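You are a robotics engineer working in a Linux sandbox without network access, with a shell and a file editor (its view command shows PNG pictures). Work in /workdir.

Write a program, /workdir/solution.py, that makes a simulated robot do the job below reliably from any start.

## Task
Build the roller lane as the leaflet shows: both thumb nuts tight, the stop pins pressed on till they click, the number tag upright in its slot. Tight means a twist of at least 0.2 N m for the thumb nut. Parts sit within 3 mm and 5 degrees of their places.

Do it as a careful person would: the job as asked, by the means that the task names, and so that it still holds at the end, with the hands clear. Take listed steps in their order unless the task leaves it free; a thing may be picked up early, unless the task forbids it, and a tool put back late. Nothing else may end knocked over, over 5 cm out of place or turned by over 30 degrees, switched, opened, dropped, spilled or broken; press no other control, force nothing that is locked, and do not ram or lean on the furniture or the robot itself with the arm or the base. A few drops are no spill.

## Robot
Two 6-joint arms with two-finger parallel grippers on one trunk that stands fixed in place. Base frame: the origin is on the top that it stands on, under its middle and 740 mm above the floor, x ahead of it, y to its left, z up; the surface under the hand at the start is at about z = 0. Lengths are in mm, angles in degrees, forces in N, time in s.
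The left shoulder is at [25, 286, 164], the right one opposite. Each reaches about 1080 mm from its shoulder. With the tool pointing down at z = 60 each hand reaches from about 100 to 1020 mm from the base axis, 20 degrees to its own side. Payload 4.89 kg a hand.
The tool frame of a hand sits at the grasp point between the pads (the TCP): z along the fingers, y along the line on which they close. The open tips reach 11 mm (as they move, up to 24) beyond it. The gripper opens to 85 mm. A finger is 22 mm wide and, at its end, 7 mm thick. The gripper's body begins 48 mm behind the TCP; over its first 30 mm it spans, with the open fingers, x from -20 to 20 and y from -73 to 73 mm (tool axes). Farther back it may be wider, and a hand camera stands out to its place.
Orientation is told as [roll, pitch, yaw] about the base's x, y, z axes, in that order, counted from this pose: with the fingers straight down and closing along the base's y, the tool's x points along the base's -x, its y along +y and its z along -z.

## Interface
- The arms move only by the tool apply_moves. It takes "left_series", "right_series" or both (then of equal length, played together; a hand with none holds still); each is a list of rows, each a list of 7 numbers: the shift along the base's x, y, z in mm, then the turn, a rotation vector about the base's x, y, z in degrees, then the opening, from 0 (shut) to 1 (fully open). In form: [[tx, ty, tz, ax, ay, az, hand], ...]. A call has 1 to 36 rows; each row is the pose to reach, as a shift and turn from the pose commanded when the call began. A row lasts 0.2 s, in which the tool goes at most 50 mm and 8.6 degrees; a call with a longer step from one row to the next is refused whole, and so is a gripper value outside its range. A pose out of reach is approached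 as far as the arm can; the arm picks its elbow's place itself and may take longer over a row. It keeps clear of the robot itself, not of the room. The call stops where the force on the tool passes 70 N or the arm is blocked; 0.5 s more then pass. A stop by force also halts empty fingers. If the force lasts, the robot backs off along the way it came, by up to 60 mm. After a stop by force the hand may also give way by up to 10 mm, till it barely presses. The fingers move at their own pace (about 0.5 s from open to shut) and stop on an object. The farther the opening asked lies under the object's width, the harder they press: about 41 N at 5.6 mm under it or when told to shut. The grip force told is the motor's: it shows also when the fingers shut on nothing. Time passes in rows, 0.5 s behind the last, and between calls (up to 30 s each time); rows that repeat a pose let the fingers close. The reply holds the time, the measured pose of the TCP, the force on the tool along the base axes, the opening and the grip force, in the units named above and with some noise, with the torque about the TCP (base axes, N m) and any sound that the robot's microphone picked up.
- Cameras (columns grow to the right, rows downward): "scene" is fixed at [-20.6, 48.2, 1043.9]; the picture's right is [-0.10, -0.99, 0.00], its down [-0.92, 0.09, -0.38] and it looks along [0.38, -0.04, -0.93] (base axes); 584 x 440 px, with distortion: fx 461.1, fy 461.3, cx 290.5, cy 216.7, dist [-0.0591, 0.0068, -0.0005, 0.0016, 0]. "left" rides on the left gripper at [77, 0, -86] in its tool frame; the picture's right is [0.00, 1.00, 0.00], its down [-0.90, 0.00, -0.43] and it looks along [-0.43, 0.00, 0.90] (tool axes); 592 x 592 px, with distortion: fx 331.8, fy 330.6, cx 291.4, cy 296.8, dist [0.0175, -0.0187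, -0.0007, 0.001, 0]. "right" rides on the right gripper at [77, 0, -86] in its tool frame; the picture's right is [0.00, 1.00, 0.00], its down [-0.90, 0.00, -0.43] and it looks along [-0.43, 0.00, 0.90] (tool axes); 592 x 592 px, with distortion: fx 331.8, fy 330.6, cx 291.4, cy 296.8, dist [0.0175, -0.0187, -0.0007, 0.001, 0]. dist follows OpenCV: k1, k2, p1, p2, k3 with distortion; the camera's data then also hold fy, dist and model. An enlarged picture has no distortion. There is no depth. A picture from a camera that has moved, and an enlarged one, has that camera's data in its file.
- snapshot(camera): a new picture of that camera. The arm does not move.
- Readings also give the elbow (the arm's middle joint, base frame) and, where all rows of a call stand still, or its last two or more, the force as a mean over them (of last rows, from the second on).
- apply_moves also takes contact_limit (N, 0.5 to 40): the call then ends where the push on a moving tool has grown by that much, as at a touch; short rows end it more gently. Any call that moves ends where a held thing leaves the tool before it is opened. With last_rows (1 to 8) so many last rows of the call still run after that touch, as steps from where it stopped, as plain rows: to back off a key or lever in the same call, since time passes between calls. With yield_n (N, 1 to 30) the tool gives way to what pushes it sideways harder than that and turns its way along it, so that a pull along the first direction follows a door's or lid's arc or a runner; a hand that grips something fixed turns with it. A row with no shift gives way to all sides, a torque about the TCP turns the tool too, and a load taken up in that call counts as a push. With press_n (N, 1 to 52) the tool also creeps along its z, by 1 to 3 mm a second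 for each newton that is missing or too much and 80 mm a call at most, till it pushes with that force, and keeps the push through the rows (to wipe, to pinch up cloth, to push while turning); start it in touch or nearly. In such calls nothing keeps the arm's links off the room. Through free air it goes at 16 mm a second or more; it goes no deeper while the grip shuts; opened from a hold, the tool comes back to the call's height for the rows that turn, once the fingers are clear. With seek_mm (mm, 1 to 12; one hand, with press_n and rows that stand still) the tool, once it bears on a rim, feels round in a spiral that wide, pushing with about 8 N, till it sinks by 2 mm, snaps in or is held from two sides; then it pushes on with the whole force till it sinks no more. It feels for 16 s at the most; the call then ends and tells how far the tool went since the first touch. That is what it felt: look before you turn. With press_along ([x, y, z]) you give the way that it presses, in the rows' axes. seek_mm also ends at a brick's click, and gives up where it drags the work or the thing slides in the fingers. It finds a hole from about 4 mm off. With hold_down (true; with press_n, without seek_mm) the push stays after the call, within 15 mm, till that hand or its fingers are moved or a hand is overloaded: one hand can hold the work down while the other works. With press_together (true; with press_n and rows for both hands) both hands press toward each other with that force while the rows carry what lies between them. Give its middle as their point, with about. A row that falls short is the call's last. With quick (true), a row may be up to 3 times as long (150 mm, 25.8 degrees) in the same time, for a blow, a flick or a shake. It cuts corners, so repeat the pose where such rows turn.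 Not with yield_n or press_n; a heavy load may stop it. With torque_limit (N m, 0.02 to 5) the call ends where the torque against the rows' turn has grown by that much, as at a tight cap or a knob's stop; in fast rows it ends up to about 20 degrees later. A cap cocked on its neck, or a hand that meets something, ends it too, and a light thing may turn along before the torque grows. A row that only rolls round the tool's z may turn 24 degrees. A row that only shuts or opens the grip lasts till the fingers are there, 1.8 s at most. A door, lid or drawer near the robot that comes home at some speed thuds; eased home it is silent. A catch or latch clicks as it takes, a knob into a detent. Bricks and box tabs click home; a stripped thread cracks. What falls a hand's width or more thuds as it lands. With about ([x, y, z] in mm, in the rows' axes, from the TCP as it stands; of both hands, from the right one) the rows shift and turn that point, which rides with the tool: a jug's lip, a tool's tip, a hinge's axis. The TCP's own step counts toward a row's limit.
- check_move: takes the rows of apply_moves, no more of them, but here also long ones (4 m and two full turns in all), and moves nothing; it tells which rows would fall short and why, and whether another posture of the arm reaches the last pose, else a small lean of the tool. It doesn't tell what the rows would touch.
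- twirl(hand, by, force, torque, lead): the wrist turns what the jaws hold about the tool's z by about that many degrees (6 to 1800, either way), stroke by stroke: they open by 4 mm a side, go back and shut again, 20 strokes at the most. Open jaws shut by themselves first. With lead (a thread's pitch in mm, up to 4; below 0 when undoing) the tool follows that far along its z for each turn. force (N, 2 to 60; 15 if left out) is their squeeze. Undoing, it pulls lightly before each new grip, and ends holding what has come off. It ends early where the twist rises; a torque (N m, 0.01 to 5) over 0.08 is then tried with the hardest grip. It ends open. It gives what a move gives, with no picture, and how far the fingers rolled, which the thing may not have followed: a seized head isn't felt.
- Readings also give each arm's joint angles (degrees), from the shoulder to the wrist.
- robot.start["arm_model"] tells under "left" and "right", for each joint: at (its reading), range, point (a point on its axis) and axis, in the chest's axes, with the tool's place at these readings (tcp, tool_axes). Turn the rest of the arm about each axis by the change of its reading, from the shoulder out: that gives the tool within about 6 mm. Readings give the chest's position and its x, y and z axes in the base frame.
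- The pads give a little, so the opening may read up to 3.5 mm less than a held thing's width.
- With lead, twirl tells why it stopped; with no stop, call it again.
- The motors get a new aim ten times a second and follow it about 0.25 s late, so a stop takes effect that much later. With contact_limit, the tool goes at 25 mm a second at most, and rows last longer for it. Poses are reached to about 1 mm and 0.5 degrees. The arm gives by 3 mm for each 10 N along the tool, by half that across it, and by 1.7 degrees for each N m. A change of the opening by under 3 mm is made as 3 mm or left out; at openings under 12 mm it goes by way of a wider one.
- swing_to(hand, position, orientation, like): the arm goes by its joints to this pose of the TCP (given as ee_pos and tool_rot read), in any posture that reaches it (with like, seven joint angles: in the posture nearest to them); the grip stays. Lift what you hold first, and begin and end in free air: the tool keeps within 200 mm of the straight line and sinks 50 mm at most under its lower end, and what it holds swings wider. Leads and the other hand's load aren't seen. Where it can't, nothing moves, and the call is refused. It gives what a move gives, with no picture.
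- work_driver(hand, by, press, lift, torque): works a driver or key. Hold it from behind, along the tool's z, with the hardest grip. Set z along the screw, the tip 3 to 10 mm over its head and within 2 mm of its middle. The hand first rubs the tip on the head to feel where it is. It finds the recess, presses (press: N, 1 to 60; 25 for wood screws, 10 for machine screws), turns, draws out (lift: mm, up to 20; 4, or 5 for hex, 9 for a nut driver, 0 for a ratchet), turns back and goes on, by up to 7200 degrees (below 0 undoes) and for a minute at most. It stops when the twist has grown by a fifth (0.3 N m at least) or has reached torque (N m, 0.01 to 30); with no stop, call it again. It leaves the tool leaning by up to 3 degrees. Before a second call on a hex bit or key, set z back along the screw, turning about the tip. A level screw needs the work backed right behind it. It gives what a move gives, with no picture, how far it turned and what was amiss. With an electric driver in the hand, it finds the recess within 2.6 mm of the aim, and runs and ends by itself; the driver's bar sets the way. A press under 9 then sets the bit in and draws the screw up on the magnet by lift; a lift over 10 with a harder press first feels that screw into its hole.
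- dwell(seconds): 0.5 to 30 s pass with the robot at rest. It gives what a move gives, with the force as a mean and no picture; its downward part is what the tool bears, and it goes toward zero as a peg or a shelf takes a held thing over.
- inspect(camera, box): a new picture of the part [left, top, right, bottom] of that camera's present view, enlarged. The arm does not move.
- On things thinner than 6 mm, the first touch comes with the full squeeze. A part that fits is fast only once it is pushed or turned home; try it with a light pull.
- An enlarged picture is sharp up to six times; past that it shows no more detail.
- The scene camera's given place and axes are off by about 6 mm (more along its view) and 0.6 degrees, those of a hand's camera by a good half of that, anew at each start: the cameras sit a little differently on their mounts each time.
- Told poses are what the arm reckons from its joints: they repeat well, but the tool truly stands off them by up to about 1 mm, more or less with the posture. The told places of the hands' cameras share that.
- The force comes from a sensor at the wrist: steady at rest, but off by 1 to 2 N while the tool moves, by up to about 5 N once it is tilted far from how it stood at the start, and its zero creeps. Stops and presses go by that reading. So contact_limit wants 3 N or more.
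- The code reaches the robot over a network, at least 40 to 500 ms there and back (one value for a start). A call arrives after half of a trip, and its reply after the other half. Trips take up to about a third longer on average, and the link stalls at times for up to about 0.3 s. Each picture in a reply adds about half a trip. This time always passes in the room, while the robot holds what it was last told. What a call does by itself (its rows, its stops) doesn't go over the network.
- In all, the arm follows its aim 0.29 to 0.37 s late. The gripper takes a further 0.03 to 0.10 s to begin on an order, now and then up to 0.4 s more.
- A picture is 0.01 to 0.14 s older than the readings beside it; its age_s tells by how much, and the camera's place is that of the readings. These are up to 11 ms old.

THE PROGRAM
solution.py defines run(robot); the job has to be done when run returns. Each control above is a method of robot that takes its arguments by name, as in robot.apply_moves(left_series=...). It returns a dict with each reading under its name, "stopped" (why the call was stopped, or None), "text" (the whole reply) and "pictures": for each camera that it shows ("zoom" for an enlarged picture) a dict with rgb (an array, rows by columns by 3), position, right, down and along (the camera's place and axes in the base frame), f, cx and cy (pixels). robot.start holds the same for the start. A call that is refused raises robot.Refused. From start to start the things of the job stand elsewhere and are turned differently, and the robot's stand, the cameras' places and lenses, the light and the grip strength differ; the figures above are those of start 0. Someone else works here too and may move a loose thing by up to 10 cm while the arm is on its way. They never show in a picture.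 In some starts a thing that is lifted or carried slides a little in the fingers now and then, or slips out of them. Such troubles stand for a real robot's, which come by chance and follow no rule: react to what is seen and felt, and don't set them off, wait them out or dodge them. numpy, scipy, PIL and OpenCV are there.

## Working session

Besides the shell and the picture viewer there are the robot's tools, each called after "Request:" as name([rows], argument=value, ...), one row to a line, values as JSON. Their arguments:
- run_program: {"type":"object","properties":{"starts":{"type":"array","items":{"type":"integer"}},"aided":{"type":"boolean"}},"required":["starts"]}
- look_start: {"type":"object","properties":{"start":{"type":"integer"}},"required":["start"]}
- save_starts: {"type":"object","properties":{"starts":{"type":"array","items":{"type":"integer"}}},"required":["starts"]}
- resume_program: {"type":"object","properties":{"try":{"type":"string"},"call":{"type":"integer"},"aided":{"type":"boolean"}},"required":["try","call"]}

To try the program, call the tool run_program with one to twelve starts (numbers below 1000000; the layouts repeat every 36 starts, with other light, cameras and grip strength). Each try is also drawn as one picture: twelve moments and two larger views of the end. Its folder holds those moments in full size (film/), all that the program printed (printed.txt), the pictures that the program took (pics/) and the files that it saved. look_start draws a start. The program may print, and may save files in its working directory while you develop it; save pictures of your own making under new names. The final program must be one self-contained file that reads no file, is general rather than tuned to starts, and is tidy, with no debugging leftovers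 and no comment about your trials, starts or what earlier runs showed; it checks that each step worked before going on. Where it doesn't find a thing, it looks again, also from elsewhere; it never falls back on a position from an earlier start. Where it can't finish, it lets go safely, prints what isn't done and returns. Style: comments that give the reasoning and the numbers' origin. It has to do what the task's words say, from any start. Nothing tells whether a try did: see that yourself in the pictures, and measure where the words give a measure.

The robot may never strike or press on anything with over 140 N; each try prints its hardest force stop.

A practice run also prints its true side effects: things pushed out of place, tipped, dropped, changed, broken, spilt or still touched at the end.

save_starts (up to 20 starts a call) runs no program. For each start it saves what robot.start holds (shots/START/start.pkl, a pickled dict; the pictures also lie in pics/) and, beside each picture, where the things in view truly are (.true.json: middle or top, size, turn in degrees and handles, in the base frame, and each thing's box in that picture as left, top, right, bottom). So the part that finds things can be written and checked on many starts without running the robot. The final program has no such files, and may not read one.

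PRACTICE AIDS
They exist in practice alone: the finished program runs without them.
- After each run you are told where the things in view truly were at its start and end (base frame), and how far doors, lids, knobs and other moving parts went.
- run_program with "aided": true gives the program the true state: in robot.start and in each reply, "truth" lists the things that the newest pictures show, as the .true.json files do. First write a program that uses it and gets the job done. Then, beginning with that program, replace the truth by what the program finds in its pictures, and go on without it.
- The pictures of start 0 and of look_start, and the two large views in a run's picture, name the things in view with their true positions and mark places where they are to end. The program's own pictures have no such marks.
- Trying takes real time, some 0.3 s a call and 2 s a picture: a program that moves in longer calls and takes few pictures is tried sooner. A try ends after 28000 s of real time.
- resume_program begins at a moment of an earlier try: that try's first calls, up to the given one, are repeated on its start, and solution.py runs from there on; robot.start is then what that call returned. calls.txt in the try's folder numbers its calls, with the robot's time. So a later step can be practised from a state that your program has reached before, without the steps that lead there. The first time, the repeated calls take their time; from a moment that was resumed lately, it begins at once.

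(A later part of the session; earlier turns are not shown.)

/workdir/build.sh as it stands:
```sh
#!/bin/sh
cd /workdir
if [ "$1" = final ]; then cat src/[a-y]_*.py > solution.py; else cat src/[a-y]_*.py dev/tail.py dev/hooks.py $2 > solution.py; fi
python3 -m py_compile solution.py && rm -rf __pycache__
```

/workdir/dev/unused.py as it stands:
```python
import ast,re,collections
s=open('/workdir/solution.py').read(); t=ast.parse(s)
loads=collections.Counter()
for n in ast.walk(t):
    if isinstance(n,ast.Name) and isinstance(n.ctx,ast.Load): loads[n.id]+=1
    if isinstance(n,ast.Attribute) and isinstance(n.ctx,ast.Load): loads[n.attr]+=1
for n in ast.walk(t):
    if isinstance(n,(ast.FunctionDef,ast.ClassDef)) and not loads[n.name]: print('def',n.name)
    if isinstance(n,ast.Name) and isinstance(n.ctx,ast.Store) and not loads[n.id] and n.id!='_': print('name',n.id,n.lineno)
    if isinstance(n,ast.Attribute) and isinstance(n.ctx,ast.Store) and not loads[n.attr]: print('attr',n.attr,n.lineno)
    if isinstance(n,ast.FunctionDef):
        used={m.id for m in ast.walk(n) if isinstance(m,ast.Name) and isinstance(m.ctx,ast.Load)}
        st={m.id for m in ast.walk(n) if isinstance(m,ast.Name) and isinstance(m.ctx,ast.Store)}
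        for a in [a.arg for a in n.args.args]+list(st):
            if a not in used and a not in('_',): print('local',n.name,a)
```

```bash
cd /workdir && cp -r src tmp/src_v10 && ./build.sh final && awk 'length>120' solution.py | wc -l && python3 dev/unused.py; wc -l solution.py; sed -n 1,420p solution.py
```

```text
0
def run
local measure self
local refine self
2212 solution.py
"""Builds the roller lane as its leaflet shows.

The steps, in order: the tag reader into its pocket, the brake roller and five lane rollers into
the notches, both guide rails onto their pegs, both thumb nuts screwed tight, the stop bar onto its
posts, both stop pins pressed on till they click, and the number tag into its slot.

The hands' cameras first survey the table, for the parts and for what is in the way, and are then
calibrated on the frame. One arm works at a time. For each part the program
  1. chooses an arm and a grip that reach both the part and its place,
  2. measures the part again just before it takes it, since someone may have moved it,
  3. measures the part in the fingers, where it may have slid, and the frame in one picture,
  4. lowers it by touch, and tightens it or presses it on where that is asked for,
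  5. lets go and looks whether it sits in its place.
A part that isn't where it should be is searched for, stood up if it has fallen or drawn aside if it
lies against something, and fitted anew.
"""

import copy
import itertools
from dataclasses import dataclass

import cv2
import numpy as np
from scipy.spatial.transform import Rotation

# ----------------------------------------------------------------------------------------------
# Poses. A pose is a 4 x 4 matrix; lengths are in mm and angles in degrees throughout.
# ----------------------------------------------------------------------------------------------

EX, EY, EZ = np.eye(3)


class Trouble(Exception):
    """Something didn't work out; the message tells what was seen or felt."""


class Hopeless(Trouble):
    """Trying again is of no use."""


def rot(vector):
    return Rotation.from_rotvec(np.radians(vector)).as_matrix()


def rotvec(matrix):
    return np.degrees(Rotation.from_matrix(matrix[:3, :3]).as_rotvec())


def pose(place=(0, 0, 0), axes=None):
    T = np.eye(4)
    T[:3, 3] = place
    if axes is not None:
        T[:3, :3] = axes
    return T


def shift(x=0.0, y=0.0, z=0.0):
    return pose((x, y, z))


def turn(x=0.0, y=0.0, z=0.0):
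    return pose(axes=rot((x, y, z)))


def flat(x, y, z, yaw):
    return pose((x, y, z), rot((0, 0, yaw)))


def nudge(six):
    """A small motion given as three shifts and a rotation vector."""
    return pose(six[:3], rot(six[3:6]))


def inv(T):
    return pose(-T[:3, :3].T @ T[:3, 3], T[:3, :3].T)


def apply(T, points):
    return np.asarray(points, float) @ T[:3, :3].T + T[:3, 3]


def norm(v):
    return np.linalg.norm(v, axis=-1)


def unit(v):
    return v / np.maximum(norm(v), 1e-9)[..., None]


def yaw_of(T):
    return np.degrees(np.arctan2(T[1, 0], T[0, 0]))


def wrap(angle, period=360.0):
    return (angle + period / 2) % period - period / 2


def angle_between(a, b):
    return np.degrees(np.arccos(np.clip(np.dot(unit(a), unit(b)), -1, 1)))


def gap(A, B):
    """How far two poses are apart: (mm, degrees)."""
    return norm(A[:3, 3] - B[:3, 3]), norm(rotvec(inv(A) @ B))


# ----------------------------------------------------------------------------------------------
# Shapes: the edges that a camera can see, and the solids that hide them or are in the way.
# ----------------------------------------------------------------------------------------------

class Shape:
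    def __init__(self, spacing):
        self.spacing = spacing
        self.points = np.zeros((0, 3))
        self.tangents = np.zeros((0, 3))
        self.boxes = []  # (low corner, high corner)
        self.drums = []  # (axis number, middle, half length, radius)
        self.tubes = []  # drums whose two outlines are used as edges
        self.low, self.high = np.full(3, np.inf), np.full(3, -np.inf)  # a box around all solids

    def _add(self, points, tangents):
        self.points = np.vstack([self.points, points])
        self.tangents = np.vstack([self.tangents, np.broadcast_to(tangents, points.shape)])

    def _enclose(self, low, high):
        self.low, self.high = np.minimum(self.low, low), np.maximum(self.high, high)

    def _fractions(self, length, widest=np.inf):
        count = max(2, round(length / min(self.spacing, widest)))
        return (np.arange(count)[:, None] + 0.5) / count

    def line(self, a, b, widest=np.inf):
        a, b = np.array(a, float), np.array(b, float)
        self._add(a + (b - a) * self._fractions(norm(b - a), widest), unit(b - a))

    def outline(self, corners):
        for a, b in zip(corners, corners[1:] + corners[:1]):
            self.line(a, b)

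    def rectangle(self, x0, x1, y0, y1, z):
        self.outline([(x0, y0, z), (x1, y0, z), (x1, y1, z), (x0, y1, z)])

    def ring(self, middle, radius, axis=2, count=16):
        a = np.linspace(0, 2 * np.pi, count, endpoint=False)[:, None]
        u, v = np.eye(3)[(axis + 1) % 3], np.eye(3)[(axis + 2) % 3]
        self._add(np.array(middle) + radius * (np.cos(a) * u + np.sin(a) * v),
                  np.cos(a) * v - np.sin(a) * u)

    def box(self, x0, x1, y0, y1, z0, z1, edges=False):
        self.boxes.append((np.minimum((x0, y0, z0), (x1, y1, z1)).astype(float),
                           np.maximum((x0, y0, z0), (x1, y1, z1)).astype(float)))
        self._enclose(*self.boxes[-1])
        if edges:
            self.rectangle(x0, x1, y0, y1, z0)
            self.rectangle(x0, x1, y0, y1, z1)
            for x, y in itertools.product((x0, x1), (y0, y1)):
                self.line((x, y, z0), (x, y, z1))

    def drum(self, middle, length, radius, axis=2, outlines=True):
        self.drums.append((axis, np.array(middle, float), length / 2, radius))
        half = np.where(np.arange(3) == axis, length / 2, radius)
        self._enclose(middle - half, middle + half)
        if outlines:
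            self.tubes.append(self.drums[-1])

    def joined(self, other, T):
        """A new shape of this one and another, which sits square to it at pose T."""
        s = copy.deepcopy(self)
        s._add(apply(T, other.points), other.tangents @ T[:3, :3].T)
        for corners in other.boxes:
            s.box(*apply(T, corners).T.ravel())
        for drum in other.drums:
            axis, middle, half, radius = drum
            s.drum(apply(T, middle), 2 * half, radius, abs(T[:3, axis]).argmax(), any(drum is d for d in other.tubes))
        return s

    @property
    def middle(self):
        return (self.low + self.high) / 2

    @property
    def core(self):
        """Points well inside the shape, in its upper half."""
        steps = itertools.product((-0.3, 0, 0.3), np.linspace(-0.3, 0.3, 7), (0, 0.15, 0.3))
        return self.middle + np.array(list(steps)) * (self.high - self.low)

    def lowest(self, up):
        """The height of the lowest point, with this direction upward."""
        return min([np.minimum(low * up, high * up).sum() for low, high in self.boxes]
                   + [middle @ up - half * abs(up[axis]) - radius * np.sqrt(max(1 - up[axis] ** 2, 0))
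                      for axis, middle, half, radius in self.drums])

    def extent(self, direction):
        return -self.lowest(direction) - self.lowest(-direction)

    def edges(self, eye):
        """Points and tangents of all edges, with the outlines of round bodies as seen from eye."""
        points, tangents = [self.points], [self.tangents]
        for axis, middle, half, radius in self.tubes:
            along = np.eye(3)[axis]
            out = (eye - middle) * (1 - along)
            if norm(out) > 2 * radius:
                c = radius / norm(out)
                steps = (self._fractions(2 * half, radius / 2) * 2 - 1) * half * along
                for side in (-1, 1):
                    rim = c * unit(out) + side * np.sqrt(1 - c * c) * np.cross(along, unit(out))
                    points.append(middle + radius * rim + steps)
                    tangents.append(np.broadcast_to(along, steps.shape))
        return np.vstack(points), np.vstack(tangents)

    def hides(self, points, eye, grow):
        """Which points a solid, grown by so much, hides from eye (all in this shape's axes)."""
        ray = eye - points
        ray = np.where(np.abs(ray) < 1e-9, 1e-9, ray)
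        hidden = np.zeros(len(points), bool)
        for low, high in self.boxes:
            a, b = (low - grow - points) / ray, (high + grow - points) / ray
            enter, leave = np.minimum(a, b).max(1), np.maximum(a, b).min(1)
            hidden |= np.maximum(enter, 0) < np.minimum(leave, 1)
        for axis, middle, half, radius in self.drums:
            p = points - middle
            a, b = (-half - grow - p[:, axis]) / ray[:, axis], (half + grow - p[:, axis]) / ray[:, axis]
            enter, leave = np.maximum(np.minimum(a, b), 0), np.minimum(np.maximum(a, b), 1)
            across = 1 - np.eye(3)[axis]
            p, r = p * across, ray * across
            nearest = np.clip(-(p * r).sum(1) / (r * r).sum(1), enter, leave)
            hidden |= (enter < leave) & (norm(p + nearest[:, None] * r) < radius + grow)
        return hidden

    def distance(self, points):
        """Distance of each point from the nearest solid; below zero inside one."""
        best = np.full(len(points), np.inf)
        for low, high in self.boxes:
            d = np.maximum(low - points, points - high)
            best = np.minimum(best, norm(np.maximum(d, 0)) + np.minimum(d.max(1), 0))
        for axis, middle, half, radius in self.drums:
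            p = points - middle
            d = np.c_[np.abs(p[:, axis]) - half, norm(p * (1 - np.eye(3)[axis])) - radius]
            best = np.minimum(best, norm(np.maximum(d, 0)) + np.minimum(d.max(1), 0))
        return best


# ----------------------------------------------------------------------------------------------
# The kit, as measured in close pictures. A part's own axes: z up as it sits in the lane, the
# fingers close along x, and y is its long side. The frame's: origin on the table midway between
# the studs, x from the deck toward the open end.
# ----------------------------------------------------------------------------------------------

NOTCHES = (-115, -69, -23, 23, 69, 115)
TRAY_SLOTS = (-105, -63, -21, 21, 63, 105)
SIDES = (-1, 1)
# The strokes of the "P4" on either face of the tag, in mm to the right of its middle and up from its foot.
NUMBER = [[(-11, 18), (-11, 32), (-4, 32), (-2, 28), (-4, 24), (-11, 24)], [(9, 18), (9, 32), (2, 22), (12, 22)]]


def trough_shape(first, last, notches, inner, floor, top):
    """A floor between two notched walls, as both the frame and the roller tray have."""
    s = Shape(7)
    ends = [first] + [x + e for x in notches for e in (-5.4, 5.4)] + [last]
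    for g in SIDES:
        for a, b in zip(ends[::2], ends[1::2]):
            s.rectangle(a, b, g * inner, g * 71, top)
        s.box(first, last, g * inner, g * 71, 0, top)
        s.line((first, g * 71, 0), (last, g * 71, 0))
        s.line((last, g * 71, 0), (last, g * 71, top))
    s.rectangle(first, last, -inner, inner, floor)
    s.box(first, last, -inner, inner, 0, floor)
    return s


def frame_shape():
    s = trough_shape(-140, 150, NOTCHES, 57, 7, 40)
    for g in SIDES:
        s.line((-205, g * 71, 0), (-140, g * 71, 0))
        for x, y, top, radius, tip in ((-92, 64, 49, 2.5, 1.3), (92, 64, 49, 2.5, 1.3),
                                       (0, 64, 66, 3, 2), (-158, 26, 56, 3, 1.8)):
            s.ring((x, g * y, top), tip, count=8)
            s.drum((x, g * y, (top + 30) / 2), top - 30, radius)
        s.line((g * 21, -29, 13), (g * 21, 29, 13))
        s.line((-194 + g * 4.5, -20, 30), (-194 + g * 4.5, 20, 30))
        s.line((-198, g * 20.75, 30), (-190, g * 20.75, 30), widest=1)  # the tag's slot has little play lengthwise
        s.box(g * 18, g * 21, -29, 29, 7, 13)
        s.line((-205, g * 71, 0), (-205, g * 71, 30))
    s.rectangle(-205, -140, -71, 71, 30)
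    s.line((-205, -71, 0), (-205, 71, 0))
    s.box(-205, -140, -71, 71, 0, 30)
    return s


def reader_shape():
    s = Shape(3)
    s.box(-16.7, 16.7, -24.7, 24.7, 0.3, 13.7, edges=True)  # 34 x 50 x 14 with rounded edges
    return s


def roller_shape():
    s = Shape(4)
    s.drum((0, 0, 0), 106, 11, axis=1)
    s.drum((0, 0, 0), 110, 9, axis=1, outlines=False)
    for g in SIDES:
        s.drum((0, g * 62, 0), 14, 3, axis=1)
        s.ring((0, g * 53, 0), 11, axis=1, count=24)
        s.ring((0, g * 55, 0), 9, axis=1, count=24)
        s.ring((0, g * 69, 0), 2.8, axis=1, count=8)
    return s


def holed_bar_shape(width, length, height, holes):
    s = Shape(length / 30)
    s.box(-width / 2, width / 2, -length / 2, length / 2, 0, height, edges=True)
    for y, radius in holes:
        s.ring((0, y, height), radius)
    return s


def tag_shape():
    s = Shape(3)
    s.box(-2, 2, -20, 20, 0.3, 35.7, edges=True)
    return s


def nut_shape():
    s = Shape(3)
    s.drum((0, 0, 2.5), 5, 6.8)
    s.drum((0, 0, 10.7), 11, 12.6)
    s.ring((0, 0, 5.2), 12.6, count=36)
    s.ring((0, 0, 16.3), 12.6, count=36)
    s.ring((0, 0, 17), 5.3)  # the brass bush
    s.ring((0, 0, 17), 3.3)
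    s.ring((0, 0, 0), 6.8)
    s.ring((0, 0, 0), 3.3)
    return s


def pin_shape():
    s = Shape(2)
    s.drum((0, 0, 9.5), 19, 8)
    s.drum((0, 0, 20.5), 3, 4.5, outlines=False)
    s.ring((0, 0, 0), 8, count=24)
    s.ring((0, 0, 19), 8, count=24)
    s.ring((0, 0, 22), 4.5)
    return s


def tag_holder_shape():
    s = Shape(4)
    for g in SIDES:
        s.box(g * 4.5, g * 20, -30, 30, 0, 20, edges=True)
    return s


FRAME, TRAY, TAG_HOLDER = frame_shape(), trough_shape(-125, 125, TRAY_SLOTS, 58, 6, 28), tag_holder_shape()


class Kind:
    """A kind of thing.

    colour, size: its look from above, at the height `level` over the table.
    tips, floor: in own axes, where the fingertips belong, and how low their corners may come.
    slack: how much wider than the thing the fingers open.
    others: second-best grips, each as (turned by, shifted along it by, raised by).
    entry: how far above its place it first meets the lane.
    falls: the other ways in which it can come to rest, as rotation vectors.
    holds: for a tray or holder, the height of the origin of what sits in it."""

    def __init__(self, name, shape, colour, size, level, tips=0, floor=0, slack=14, others=(), entry=0, falls=(),
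                 holds=0):
        self.name, self.shape, self.colour, self.size, self.level = name, shape, colour, size, level
        self.tips, self.floor, self.slack, self.others, self.entry = tips, floor, slack, others, entry
        self.holds = holds
        self.round = size[0] == size[1]
        self.turns = np.arange(0, 360, 15 if self.round else 180)  # after these it is the same thing
        # Its poses on the table, the upright one first.
        self.rests = [pose((0, 0, -shape.lowest(rot(v)[2])), rot(v)) for v in [(0, 0, 0), *falls]]

    def rest_of(self, T):
        """The way of resting that is nearest to this pose."""
        return max(self.rests, key=lambda rest: rest[2, :3] @ T[2, :3])


class Thing:
    def __init__(self, kind, at=None):
        self.kind, self.shape, self.at = kind, kind.shape, at
        self.loose = kind in (NUT, PIN)  # it has yet to be tightened or pressed on
        self.lost = False  # it isn't at `at` any more
        self.examined = False  # `at` is fresh from pictures from several sides
        self.not_at = []  # poses at which the fingers felt nothing
        self.carrier = None  # the tray, holder or frame that it sits in

    @property
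    def middle(self):
        return apply(self.at, self.shape.middle)

    def covers(self, points, grow=0.0):
        """Whether points lie over the thing's footprint, grown by so much."""
        local = apply(inv(self.at), points * (1, 1, 0) + self.middle * EZ)
        return ((local > self.shape.low - grow) & (local < self.shape.high + grow)).all(-1)


ON_SIDE, ON_FLANK, ON_TOP = (90, 0, 0), (0, 90, 0), (180, 0, 0)
ON_BOSS = (42, 0, 0)  # a nut leaning on the rims of its boss and its body
LEANING = [(0, 35, 0), (0, 145, 0)]  # a tag on its foot or on its head, against something

LANE = Kind("frame", FRAME, "solid", (355, 142), 20)
ROLLER_TRAY = Kind("roller tray", TRAY, "solid", (250, 142), 20, holds=23.5)
HOLDER = Kind("tag holder", TAG_HOLDER, "black", (40, 60), 12, holds=6)
# The reader is taken above the pocket's rim, and a roller with the fingers in the 20 mm gaps beside it.
READER = Kind("tag reader", reader_shape(), "orange", (34, 50), 10, tips=7, floor=7, others=[(90, 0, 0)], entry=6)
BRAKE = Kind("brake roller", roller_shape(), "black", (22, 110), 11, tips=-5.5, floor=-10, slack=7, entry=16)
ROLLER = Kind("lane roller", BRAKE.shape, "white", (22, 110), 11, tips=-5.5, floor=-10, slack=7, entry=16)
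RAIL = Kind("guide rail", holed_bar_shape(14, 260, 14, ((-92, 3.3), (0, 3.7), (92, 3.3))), "blue", (14, 260), 9,
            tips=3.5, floor=3, slack=10, others=[(0, 0, 4), (0, 46, 0), (0, -46, 0), (0, 46, 4), (0, -46, 4)],
            entry=26, falls=[ON_FLANK])
NUT = Kind("thumb nut", nut_shape(), "black", (26, 26), 10, tips=5, floor=3, entry=12, falls=[ON_BOSS, ON_SIDE, ON_TOP])
BAR = Kind("stop bar", holed_bar_shape(22, 100, 12, ((-26, 3.7), (26, 3.7))), "red", (22, 100), 8,
           tips=3, floor=2.5, slack=9, others=[(0, 36, 0), (0, -36, 0)], entry=26, falls=[ON_FLANK])
PIN = Kind("stop pin", pin_shape(), "yellow", (16, 16), 12, tips=6, floor=3, entry=14, falls=[ON_SIDE, ON_TOP])
TAG = Kind("number tag", tag_shape(), "solid", (4, 40), 20, tips=22, floor=17, entry=14, falls=[ON_FLANK, *LEANING])

# The leaflet's steps in order: what goes where, in the frame's axes. The brake roller takes the
```

```bash
cd /workdir && sed -n 420,860p solution.py
```

```text
# The leaflet's steps in order: what goes where, in the frame's axes. The brake roller takes the
# second notch from the stop end.
STEPS = ([(READER, shift(0, 0, 7)), (BRAKE, shift(NOTCHES[1], 0, 35))]
         + [(ROLLER, shift(x, 0, 35)) for x in NOTCHES if x != NOTCHES[1]]
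         + [(RAIL, flat(0, g * 64, 40, 90)) for g in SIDES]
         + [(NUT, shift(0, g * 64, 54)) for g in SIDES]
         + [(BAR, shift(-158, 0, 30))]
         + [(PIN, shift(-158, g * 26, 42)) for g in SIDES]
         + [(TAG, shift(-194, 0, 16))])


def seats_in(carrier, kind):
    """The places in a frame, tray or holder that take this kind of thing."""
    if carrier is LANE:
        return [place for part, place in STEPS if part.shape is kind.shape]
    if carrier is ROLLER_TRAY and kind.shape is ROLLER.shape:
        return [shift(x, 0, carrier.holds) for x in TRAY_SLOTS]
    return [shift(0, 0, carrier.holds)] if (carrier, kind) == (HOLDER, TAG) else []


# ----------------------------------------------------------------------------------------------
# Pictures, and fitting a shape's edges to them.
# ----------------------------------------------------------------------------------------------

EDGE = 0.12  # slope of a just usable edge, about three times that of the cameras' grain
TABLE_X = (-30, 710)  # where a thing can lie between the table's near edge and the wall


class View:
    """One picture. `told` is the camera's pose as the robot tells it, `at` the corrected one."""

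    def __init__(self, picture, mount_error=np.eye(4), table=0.0, robot_parts=(), mat=None, things=()):
        self.rgb = np.ascontiguousarray(picture["rgb"])
        axes = np.array([picture["right"], picture["down"], picture["along"]], float).T
        self.told = pose(picture["position"] - table * EZ, Rotation.from_matrix(axes).as_matrix())
        self.at = self.told @ mount_error
        self.focal = np.array([picture["f"], picture.get("fy", picture["f"])], float)
        self.middle = np.array([picture["cx"], picture["cy"]], float)
        self.dist = np.array(picture.get("dist", np.zeros(5)), float)
        self.size = np.array(self.rgb.shape[1::-1])
        self.blockers = self.robot_parts = list(robot_parts)  # (shape, pose) of what may stand in front
        self.things = things  # the kit
        self.mat = mat  # the mat's colour in this camera
        self._slopes, self._colours, self._clear = {}, None, None

    @property
    def eye(self):
        return self.at[:3, 3]

    def among_things(self, but):
        """The same picture, less what the kit's other things hide."""
        view = copy.copy(self)
        view.blockers = self.robot_parts + [(t.shape, t.at) for t in self.things if t is not but and not t.lost]
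        return view

    def lens(self, q):
        """Pixels of points given in the camera's axes."""
        depth = np.maximum(q[..., 2], 1e-3)
        x, y = np.clip(q[..., 0] / depth, -1.6, 1.6), np.clip(q[..., 1] / depth, -1.6, 1.6)
        k1, k2, p1, p2, k3 = self.dist
        r = x * x + y * y
        g = 1 + r * (k1 + r * (k2 + r * k3))
        return np.stack([x * g + 2 * p1 * x * y + p2 * (r + 2 * x * x),
                         y * g + p1 * (r + 2 * y * y) + 2 * p2 * x * y], -1) * self.focal + self.middle

    def project(self, points):
        return self.lens(apply(inv(self.at), points))

    def rays(self, pixels):
        K = np.array([[self.focal[0], 0, self.middle[0]], [0, self.focal[1], self.middle[1]], [0, 0, 1]])
        xy = cv2.undistortPoints(np.asarray(pixels, float).reshape(-1, 1, 2), K, self.dist).reshape(-1, 2)
        return np.c_[xy, np.ones(len(xy))] @ self.at[:3, :3].T

    def on_level(self, pixels, z):
        rays = self.rays(pixels)
        return self.eye + rays * ((z - self.eye[2]) / np.minimum(rays[:, 2], -1e-3))[:, None]

    def shows(self, points, border=4):
        """Which points lie in the picture with no known thing in front of them."""
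        q = apply(inv(self.at), points)
        pixels = self.lens(q)
        seen = (q[:, 2] > 30) & (pixels > border).all(1) & (pixels < self.size - 1 - border).all(1)
        seen[seen] = ~self.behind(self.blockers, points[seen])
        return seen

    def behind(self, solids, points):
        hidden = np.zeros(len(points), bool)
        for shape, T in solids:
            back = inv(T)
            hidden[~hidden] = shape.hides(apply(back, points[~hidden]), apply(back, self.eye), 0.5)
        return hidden

    def slopes(self, blur):
        """Colour slopes along the columns and rows. The root evens out dark and bright edges."""
        if blur not in self._slopes:
            self._slopes.clear()  # they are large, and quick to make again
            soft = cv2.GaussianBlur(np.sqrt(self.rgb.astype(np.float32)), (0, 0), blur)
            scale = blur / 8  # a step then gives the same slope at any blur
            self._slopes[blur] = (cv2.Sobel(soft, -1, 1, 0, scale=scale), cv2.Sobel(soft, -1, 0, 1, scale=scale))
        return self._slopes[blur]

    def edge_strength(self, pixels, normals, blur):
        """How strong an edge across the normals is at these pixels (rows by columns by 2)."""
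        at = pixels.astype(np.float32)
        gx, gy = (cv2.remap(g, at[..., 0], at[..., 1], cv2.INTER_LINEAR) for g in self.slopes(blur))
        nx, ny = normals[..., :1], normals[..., 1:]
        return np.maximum(norm(gx * nx + gy * ny) - norm(gx * ny - gy * nx), 0)

    def own_edges(self, shape, T):
        """The shape's edge points that face the camera (own axes), their pixels and the edges' normals there."""
        eye = apply(inv(T), self.eye)
        points, tangents = shape.edges(eye)
        keep = ~shape.hides(points, eye, -0.2) & (norm(np.cross(tangents, unit(eye - points))) > 0.25)  # not end on
        points, tangents = points[keep], tangents[keep]
        pixels = self.project(apply(T, points))
        along = unit(self.project(apply(T, points + 0.1 * tangents)) - pixels)
        return points, pixels, along[:, ::-1] * (1, -1)

    def visible_edges(self, shape, T):
        """Those of them that nothing else hides."""
        edges = self.own_edges(shape, T)
        keep = self.shows(apply(T, edges[0]))
        return [values[keep] for values in edges]

    def match(self, shape, T, reach):
        """For each visible edge point, the best edge in the picture within reach (mm) across it."""
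        points, pixels, normals = self.visible_edges(shape, T)
        if len(points) == 0:
            return points, pixels, normals, np.zeros(0), np.ones(0)
        per_mm = self.focal[0] / apply(inv(self.at) @ T, points)[:, 2]
        span = np.maximum(reach * per_mm, 1.5)
        steps = np.arange(-np.ceil(span.max()) - 1, np.ceil(span.max()) + 2)
        blur = 1.0 if span.mean() < 10 else 1.6
        strength = self.edge_strength(pixels[:, None] + steps[:, None] * normals[:, None], normals[:, None], blur)
        left, mid, right = strength[:, :-2], strength[:, 1:-1], strength[:, 2:]
        off = np.abs(steps[1:-1]) / span[:, None]
        merit = np.where((mid >= left) & (mid > right) & (off <= 1), mid / (mid + EDGE) * (1 - 0.6 * off), 0)
        rows, best = np.arange(len(points)), merit.argmax(1)
        a, b, c = left[rows, best], mid[rows, best], right[rows, best]
        peak = steps[1:-1][best] + np.clip(0.5 * (a - c) / np.minimum(a - 2 * b + c, -1e-6), -0.5, 0.5)
        weight = np.where(merit[rows, best] > 0, b * b / (b * b + EDGE * EDGE), 0)
        return points, pixels + peak[:, None] * normals, normals, weight, per_mm

    def misses(self, match, T):
        """How far (mm) the matched edges lie from those of the shape at pose T."""
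        points, pixels, normals, _, per_mm = match
        return ((self.project(apply(T, points)) - pixels) * normals).sum(1) / per_mm

    def colour(self, name):
        """How well each pixel fits this colour of the kit, from 0 to 1.

        Logarithms less those of the mat cancel the light and the camera's cast. In `green` the mat
        then lies at 0, greys near -0.14, blue at -0.33, red at -0.45 and yellow at 0.3; in `red`
        greys lie at 0.3, orange at 0.7 and red at 1.1."""
        if self._colours is None:
            r, g, b = cv2.split(log_colours(self.rgb) - self.mat)
            green, red = g - 0.3 * r - 0.7 * b, r - g
            mat = ramp(abs(green - 0.01), 0.11, 0.07) * ramp(red, 0.24, 0.16) * ramp(abs(g + 0.2), 0.6, 0.5)
            grey = (1 - mat) * ramp(green, 0.1, 0.05) * ramp(red, 0.6, 0.5)
            colours = {
                "mat": mat, "solid": 1 - mat, "light": g,
                "black": grey * ramp(g, -0.05, -0.25) * ramp(b, 0.1, -0.1),
                "white": grey * ramp(g, -0.05, 0.2) * ramp(green, -0.32, -0.26),
                "yellow": ramp(green, 0.07, 0.15) * ramp(red, 0.05, 0.15),
                "orange": ramp(red, 0.42, 0.55) * ramp(green, -0.34, -0.26) * ramp(green, 0.14, 0.06),
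                "red": ramp(red, 0.5, 0.7) * ramp(green, -0.2, -0.3),
                "blue": ramp(green, -0.2, -0.27) * ramp(red, 0.5, 0.35) * ramp(b, -0.3, -0.1)}
            self._colours = {key: image.astype(np.float16) for key, image in colours.items()}
        return self._colours[name].astype(np.float32)

    def lookup(self, colours, points):
        """These colours' shares at points (rows by columns by 3), and whether the robot lets them be seen."""
        if self._clear is None:
            pixels = np.stack(np.meshgrid(*(np.arange(2.0, n, 4) for n in self.size)), -1)
            clear = ~self.behind(self.robot_parts, self.on_level(pixels.reshape(-1, 2), 0)).reshape(pixels.shape[:2])
            self._clear = cv2.resize(cv2.erode(clear.astype(np.float32), None), tuple(self.size))
        at = self.project(points).astype(np.float32)
        seen = cv2.remap(self._clear, at, None, cv2.INTER_LINEAR)
        return np.array([cv2.remap(self.colour(c), at, None, cv2.INTER_LINEAR) * seen for c in colours] + [seen])


def ramp(x, zero, one):
    return np.clip((x - zero) / (one - zero), 0, 1)


def log_colours(rgb):
    return np.log(cv2.GaussianBlur(rgb.astype(np.float32), (0, 0), 0.8) + 5)


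def mat_colour(views):
    """The mat is the greenest third of what these overviews show above the fingers."""
    pixels = np.vstack([log_colours(v.rgb)[:v.size[1] // 2:4, ::4].reshape(-1, 3) for v in views])
    green = pixels @ (-0.3, 1, -0.7)
    return np.median(pixels[green > np.percentile(green, 70)], 0)


def share(views, colour, shape, T):
    """The share of this colour where the pictures show the core of a shape."""
    points = apply(T, shape.core)
    pixels = [view.project(points[view.shows(points)]).round().astype(int) for view in views]
    found = np.concatenate([view.colour(colour)[p[:, 1], p[:, 0]] for view, p in zip(views, pixels)])
    return found.sum() / max(len(found), 10)


def ends_agree(views, T):
    """Whether a standing pin shows its dark bore just if this pose has it on its head. Its edges fit
    about as well either way up."""
    inverted, votes = T[2, 2] < 0, 0
    top = apply(T, np.array([(0, 0, 0), (6, 0, 0), (0, 6, 0), (-6, 0, 0), (0, -6, 0)]) + 22 * EZ * (not inverted))
    for view in views:
        if view.shows(top).all():
            centre, *rim = view.lookup(("light",), top[None])[0, 0]
            dark = centre < np.median(rim) - 0.35  # the bore's logarithm is 0.85 less, the head's 0.1 more
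            votes += 1 if dark == inverted else -1
    return votes >= 0


def coloured(views, kind, T):
    """Whether the colour is right, where it tells anything: a holder shows its contents, and a
    standing tag's faces take on the colour of the mat."""
    if kind is PIN and abs(T[2, 2]) > 0.9 and not ends_agree(views, T):
        return False
    return kind.holds or kind is TAG or share(views, kind.colour, kind.shape, T) > 0.4


def contrast(views, colour, shape, T):
    """How much more of this colour the pictures show within a shape's outline than just around it."""
    found = []
    for view in views:
        if view.shows(apply(T, shape.core)).mean() > 0.3:
            outline = cv2.convexHull(view.project(apply(T, shape.points)).round().astype(np.int32))
            inside = cv2.fillConvexPoly(np.zeros(view.rgb.shape[:2], np.uint8), outline, 1)
            around = cv2.dilate(inside, None, iterations=8) - cv2.dilate(inside, None, iterations=2)
            image = view.colour(colour)
            found.append(cv2.mean(image, inside)[0] - cv2.mean(image, around)[0])
    return sum(found) / max(len(found), 2)


def search(views, shape, T, spans, steps, about=None):
    """The pose, on a grid of small motions from T, at which the shape's edges are strongest.

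    The motions count in the axes, and turn round the origin, of the pose `about`, else of T."""
    about = T if about is None else about
    grid = np.array(list(itertools.product(*(np.arange(-s, s + 1e-6, d) for s, d in zip(spans, steps)))))
    turns = Rotation.from_rotvec(np.radians(grid[:, 3:])).as_matrix()
    score, count = np.zeros(len(grid)), 1
    for view in views:
        points, _, normals = view.visible_edges(shape, T)
        every = len(points) // 200 + 1
        points, normals = apply(inv(about) @ T, points[::every]), normals[::every]
        if len(points):
            moved = apply(about, np.einsum("nij,kj->nki", turns, points) + grid[:, None, :3])
            blur = np.clip(round(0.6 * max(steps[:3]) * view.focal[0] / norm(view.eye - T[:3, 3])), 1, 4)
            strength = view.edge_strength(view.project(moved), normals[None], blur)
            score += (strength / (strength + 2 * EDGE)).sum(1)
            count += len(points)
    # Of two poses that fit about as well, the nearer one wins.
    score *= (1 - 0.1 * (np.abs(grid) / np.maximum(spans, 1e-6)).max(1)) / count
    return about @ nudge(grid[score.argmax()]) @ inv(about) @ T, score.max()


def settle(misses, weights, guess, spread, scale):
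    """Robust least squares for values that are expected within their spread of zero."""
    spread = np.array(spread, float)
    for _ in range(3):
        miss = misses(guess)
        slopes = np.array([(misses(guess + 0.01 * e) - miss) / 0.01 if s else 0 * miss
                           for e, s in zip(np.eye(len(guess)), spread)]).T * spread
        # Edge errors come in runs, so all points together count as 20 that are good to 0.25 mm.
        w = weights / (1 + (miss / scale) ** 2) * 20 / 0.25 ** 2 / max(weights.sum(), 20)
        normal = slopes.T @ (w[:, None] * slopes) + np.eye(len(guess))
        guess = guess - spread * np.linalg.solve(normal, slopes.T @ (w * miss) + guess / np.maximum(spread, 1e-9))
    return guess


def fit(views, shape, T, spread, reaches=(1.5, 1, 0.7), about=None):
    """The pose near T that puts the shape's edges on those in the pictures, and the share that fit."""
    about = T if about is None else about
    local, six = inv(about) @ T, np.zeros(6)
    for reach in reaches:
        matches = [view.match(shape, about @ nudge(six) @ local, reach) for view in views]
        weights = np.concatenate([m[3] for m in matches])

        def misses(six):
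            return np.concatenate([view.misses(m, about @ nudge(six) @ local) for view, m in zip(views, matches)])

        if len(weights) < 12:
            return T, 0.0
        six = settle(misses, weights, six, spread, reach / 3)
    allowed = np.maximum(0.5, 0.8 / np.concatenate([m[4] for m in matches]))
    return about @ nudge(six) @ local, float(np.mean(weights * (np.abs(misses(six)) < allowed)))


def spot(views, colour, size, level, near, radius, taken):
    """Patches of this colour and size, seen from above: (score, x, y, yaw), the best first.

    A patch scores by its colour inside, times the mat in a band around it. The places of the
    things that are taken count as unseen."""
    cell = max(2.0, round(np.sqrt(min(size)) / 2))
    half = np.array(size) / 2
    reach = norm(half) + 18
    xs = np.arange(max(near[0] - radius, TABLE_X[0]) - reach, min(near[0] + radius, TABLE_X[1]) + reach, cell)
    ys = np.arange(near[1] - radius - reach, near[1] + radius + reach, cell)
    points = np.stack(np.meshgrid(xs, ys, [level], indexing="ij"), -1)[:, :, 0]
    maps = sum(view.lookup((colour, "mat"), points) for view in views)
    for thing in taken:
        maps[:, thing.covers(points, 4)] = 0
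    inner, outer, seen = maps / np.maximum(maps[2], 1)
    steps = np.arange(-round(reach / cell), round(reach / cell) + 1) * cell
    offsets = np.stack(np.meshgrid(steps, steps, indexing="ij"), -1)
    best, best_yaw = np.zeros(seen.shape), np.zeros(seen.shape)
    for yaw in [0] if size[0] == size[1] else np.arange(0, 180, min(10, 900 / max(size))):
        local = offsets @ rot((0, 0, yaw))[:2, :2]
        out = norm(local) - half[0] if size[0] == size[1] else (np.abs(local) - half).max(-1)
        score = 1.0
        for image, zone, most in ((inner, out < 0, 0.9), (outer, (out > 4) & (out < 14), 0.7)):
            kernel = zone.astype(np.float32) / zone.sum()
            # What no view shows counts neither way, as long as most is seen.
            score = score * cv2.filter2D(image, -1, kernel) / np.maximum(cv2.filter2D(seen, -1, kernel), most)
        best_yaw[score > best] = yaw
        best = np.maximum(best, score)
    best[norm(points[..., :2] - near[:2]) > radius] = 0
    best[(xs < TABLE_X[0]) | (xs > TABLE_X[1])] = 0
    while best.max() > 0.1:
        i, j = np.unravel_index(best.argmax(), best.shape)
        yield best[i, j], xs[i], ys[j], best_yaw[i, j]
        # Patches this near are the same one, as views disagree by up to 20 mm.
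        local = (points[..., :2] - (xs[i], ys[j])) @ rot((0, 0, best_yaw[i, j]))[:2, :2]
        best[(np.abs(local) < np.maximum(1.5 * half, 24)).all(-1)] = 0


# ----------------------------------------------------------------------------------------------
# The arms: kinematics, the room that they take up, and moves.
# ----------------------------------------------------------------------------------------------

DOWN = np.diag([-1.0, 1.0, -1.0])  # the tool's axes at roll = pitch = yaw = 0
WIDEST = 85.0
NO_LOAD = np.zeros((0, 4))

# From robot.start["arm_model"]: upper arm, forearm, the wrist's two offsets, wrist to TCP. The
# joint ranges are the told ones less a few degrees; the fifth joint's is kept off the wrist's
# singular ends, and the elbow's off the stretched arm.
UPPER, FORE, ASIDE, AHEAD, HAND = 425.0, 392.0, 134.0, 100.0, 242.0
JOINT_LOW = np.array([-167, -92, 14, -63, 20, -171])
JOINT_HIGH = np.array([167, 109, 161, 200, 160, 171])
FOLDED = np.array([-10.0, 70, 60, 90])  # joints 2 to 5 with the hand drawn in, 540 mm up
FARTHEST_BACK = -165  # the first joint of a parked arm

# The camera post between the arms, as rods (two ends and a radius): its foot and its pole. The
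# bracket on it counts as a thing in the room, since the robot doesn't keep clear of it by itself.
POST = [((0, 0, 0), (0, 0, 30), 42), ((0, 0, 70), (-165, 0, 780), 15), ((-165, 0, 780), (-165, 0, 1100), 15)]
BRACKET = Shape(1)
BRACKET.box(-125, 71, -33, 33, 84, 110)
# Each arm's base overhangs the table, and low parts may lie partly under it.
BASE_RADIUS = 104.0
OVERHANG = Shape(1)
OVERHANG.drum((0, 0, 65), 60, BASE_RADIUS, outlines=False)


def tip_depth(opening):
    """How far the fingertips reach beyond the TCP: they swing on links 57 mm long."""
    return 24 - (57 - np.sqrt(57 ** 2 - (opening / 2 - 6) ** 2))


def hand_balls(opening):
    """Balls (x, y, z, radius, in tool axes) that cover the fingers, the gripper, its camera and the last joint."""
    w, tip = opening / 2, tip_depth(opening)
    balls = [(0, 0, z, 40) for z in (-125, -165, -205)] + [(0, 0, z, 46) for z in (-240, -272)]
    balls += [(0, 0, -70, 23), (-42, 0, -102, 24), (48, 0, -108, 18), (82, 0, -100, 25)]
    for g in SIDES:
        balls += [(x, g * (w + 3.5), tip - z, 3.5) for x in (-7.5, 0, 7.5) for z in (3.5, 12, 24)]
        balls += [(x, g * (w + 8), tip - z, 6) for x in (-5, 5) for z in (13, 24, 35)]
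        balls += [(0, g * (w + 19), tip - 52, 15), (0, g * 28, -72, 23), (0, g * (47 + w / 6), -75, 19)]
    return np.array(balls, float)


def hand_shape(opening):
    """The gripper as boxes in tool axes, for what it hides from its own camera."""
    w, tip = opening / 2, tip_depth(opening)
    s = Shape(1)
    s.box(-30, 30, -42, 42, -150, -50)
    for g in SIDES:
        s.box(-11, 11, g * w, g * (w + 7), tip - 38, tip)
        s.box(-12, 12, g * (w + 6), g * (w + 15), tip - 45, tip - 5)
        s.box(-19, 19, g * min(w, 8), g * (w + 16), -60, tip - 41)
        s.box(-15, 15, g * (w + 5), g * (w + 34), tip - 62, tip - 37)
        s.box(-15, 15, g * 30, g * 75, -95, tip - 50)
    return s


def rod_shape(a, b, radius):
    """A rod as a shape and its pose, a little thicker than it is."""
    a, b = np.ravel(a).astype(float), np.ravel(b).astype(float)
    s = Shape(1)
    s.drum((0, 0, 0), norm(b - a) + 1.5 * radius, radius + 8, outlines=False)
    return s, pose((a + b) / 2, Rotation.align_vectors([b - a], [EZ])[0].as_matrix())


def rod_distance(points, a, b):
    """Distance of points from the line piece a to b."""
    along = b - a
    t = np.clip(((points - a) * along).sum(-1) / (along * along).sum(-1), 0, 1)
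    return norm(points - a - t[..., None] * along)


def straight(A, B, step=40.0, swing=7.5):
    """Poses on the straight way from A to B, within what a row may do (50 mm, 8.6 degrees)."""
    mm, degrees = gap(A, B)
    count = int(max(1, np.ceil(mm / step), np.ceil(degrees / swing)))
    whole = rotvec(B[:3, :3] @ A[:3, :3].T)
    return [pose(A[:3, 3] + (B[:3, 3] - A[:3, 3]) * k / count, rot(whole * k / count) @ A[:3, :3])
            for k in range(1, count + 1)]


def raised(T, height):
    return shift(z=height) @ T


class Arm:
    def __init__(self, robot, name):
        self.robot, self.name = robot, name
        self.side = -1 if name == "left" else 1
        self.shoulder = np.array(robot.start["arm_model"][name]["point"][0]) + robot.start["chest position"]
        self.base = self.shoulder * (1, 1, 0)
        self.table = 0.0  # the table's height as the arm reckons it; all poses count from there
        self.heard = ""  # the sounds since this was last cleared
        self.read(robot.start)
        self.aim = self.at  # the pose last commanded, from which rows count
        self.asked = min(self.opening, WIDEST)
        self.camera = inv(self.at) @ View(robot.start["pictures"][name]).told
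        self.mount_error = np.eye(4)
        self.calibrated = False
        self.thing = self.grip = self.held = None  # what it holds, how, and its pose in tool axes
        self.mat = None  # the mat's colour in its camera
        self.parked = np.r_[-20 if name == "left" else -60, FOLDED, 0]  # until the room is known

    def read(self, reply):
        def value(key):
            return np.array(reply[f"{self.name}_{key}"], float)

        axes = Rotation.from_euler("xyz", value("tool_rot"), degrees=True).as_matrix() @ DOWN
```

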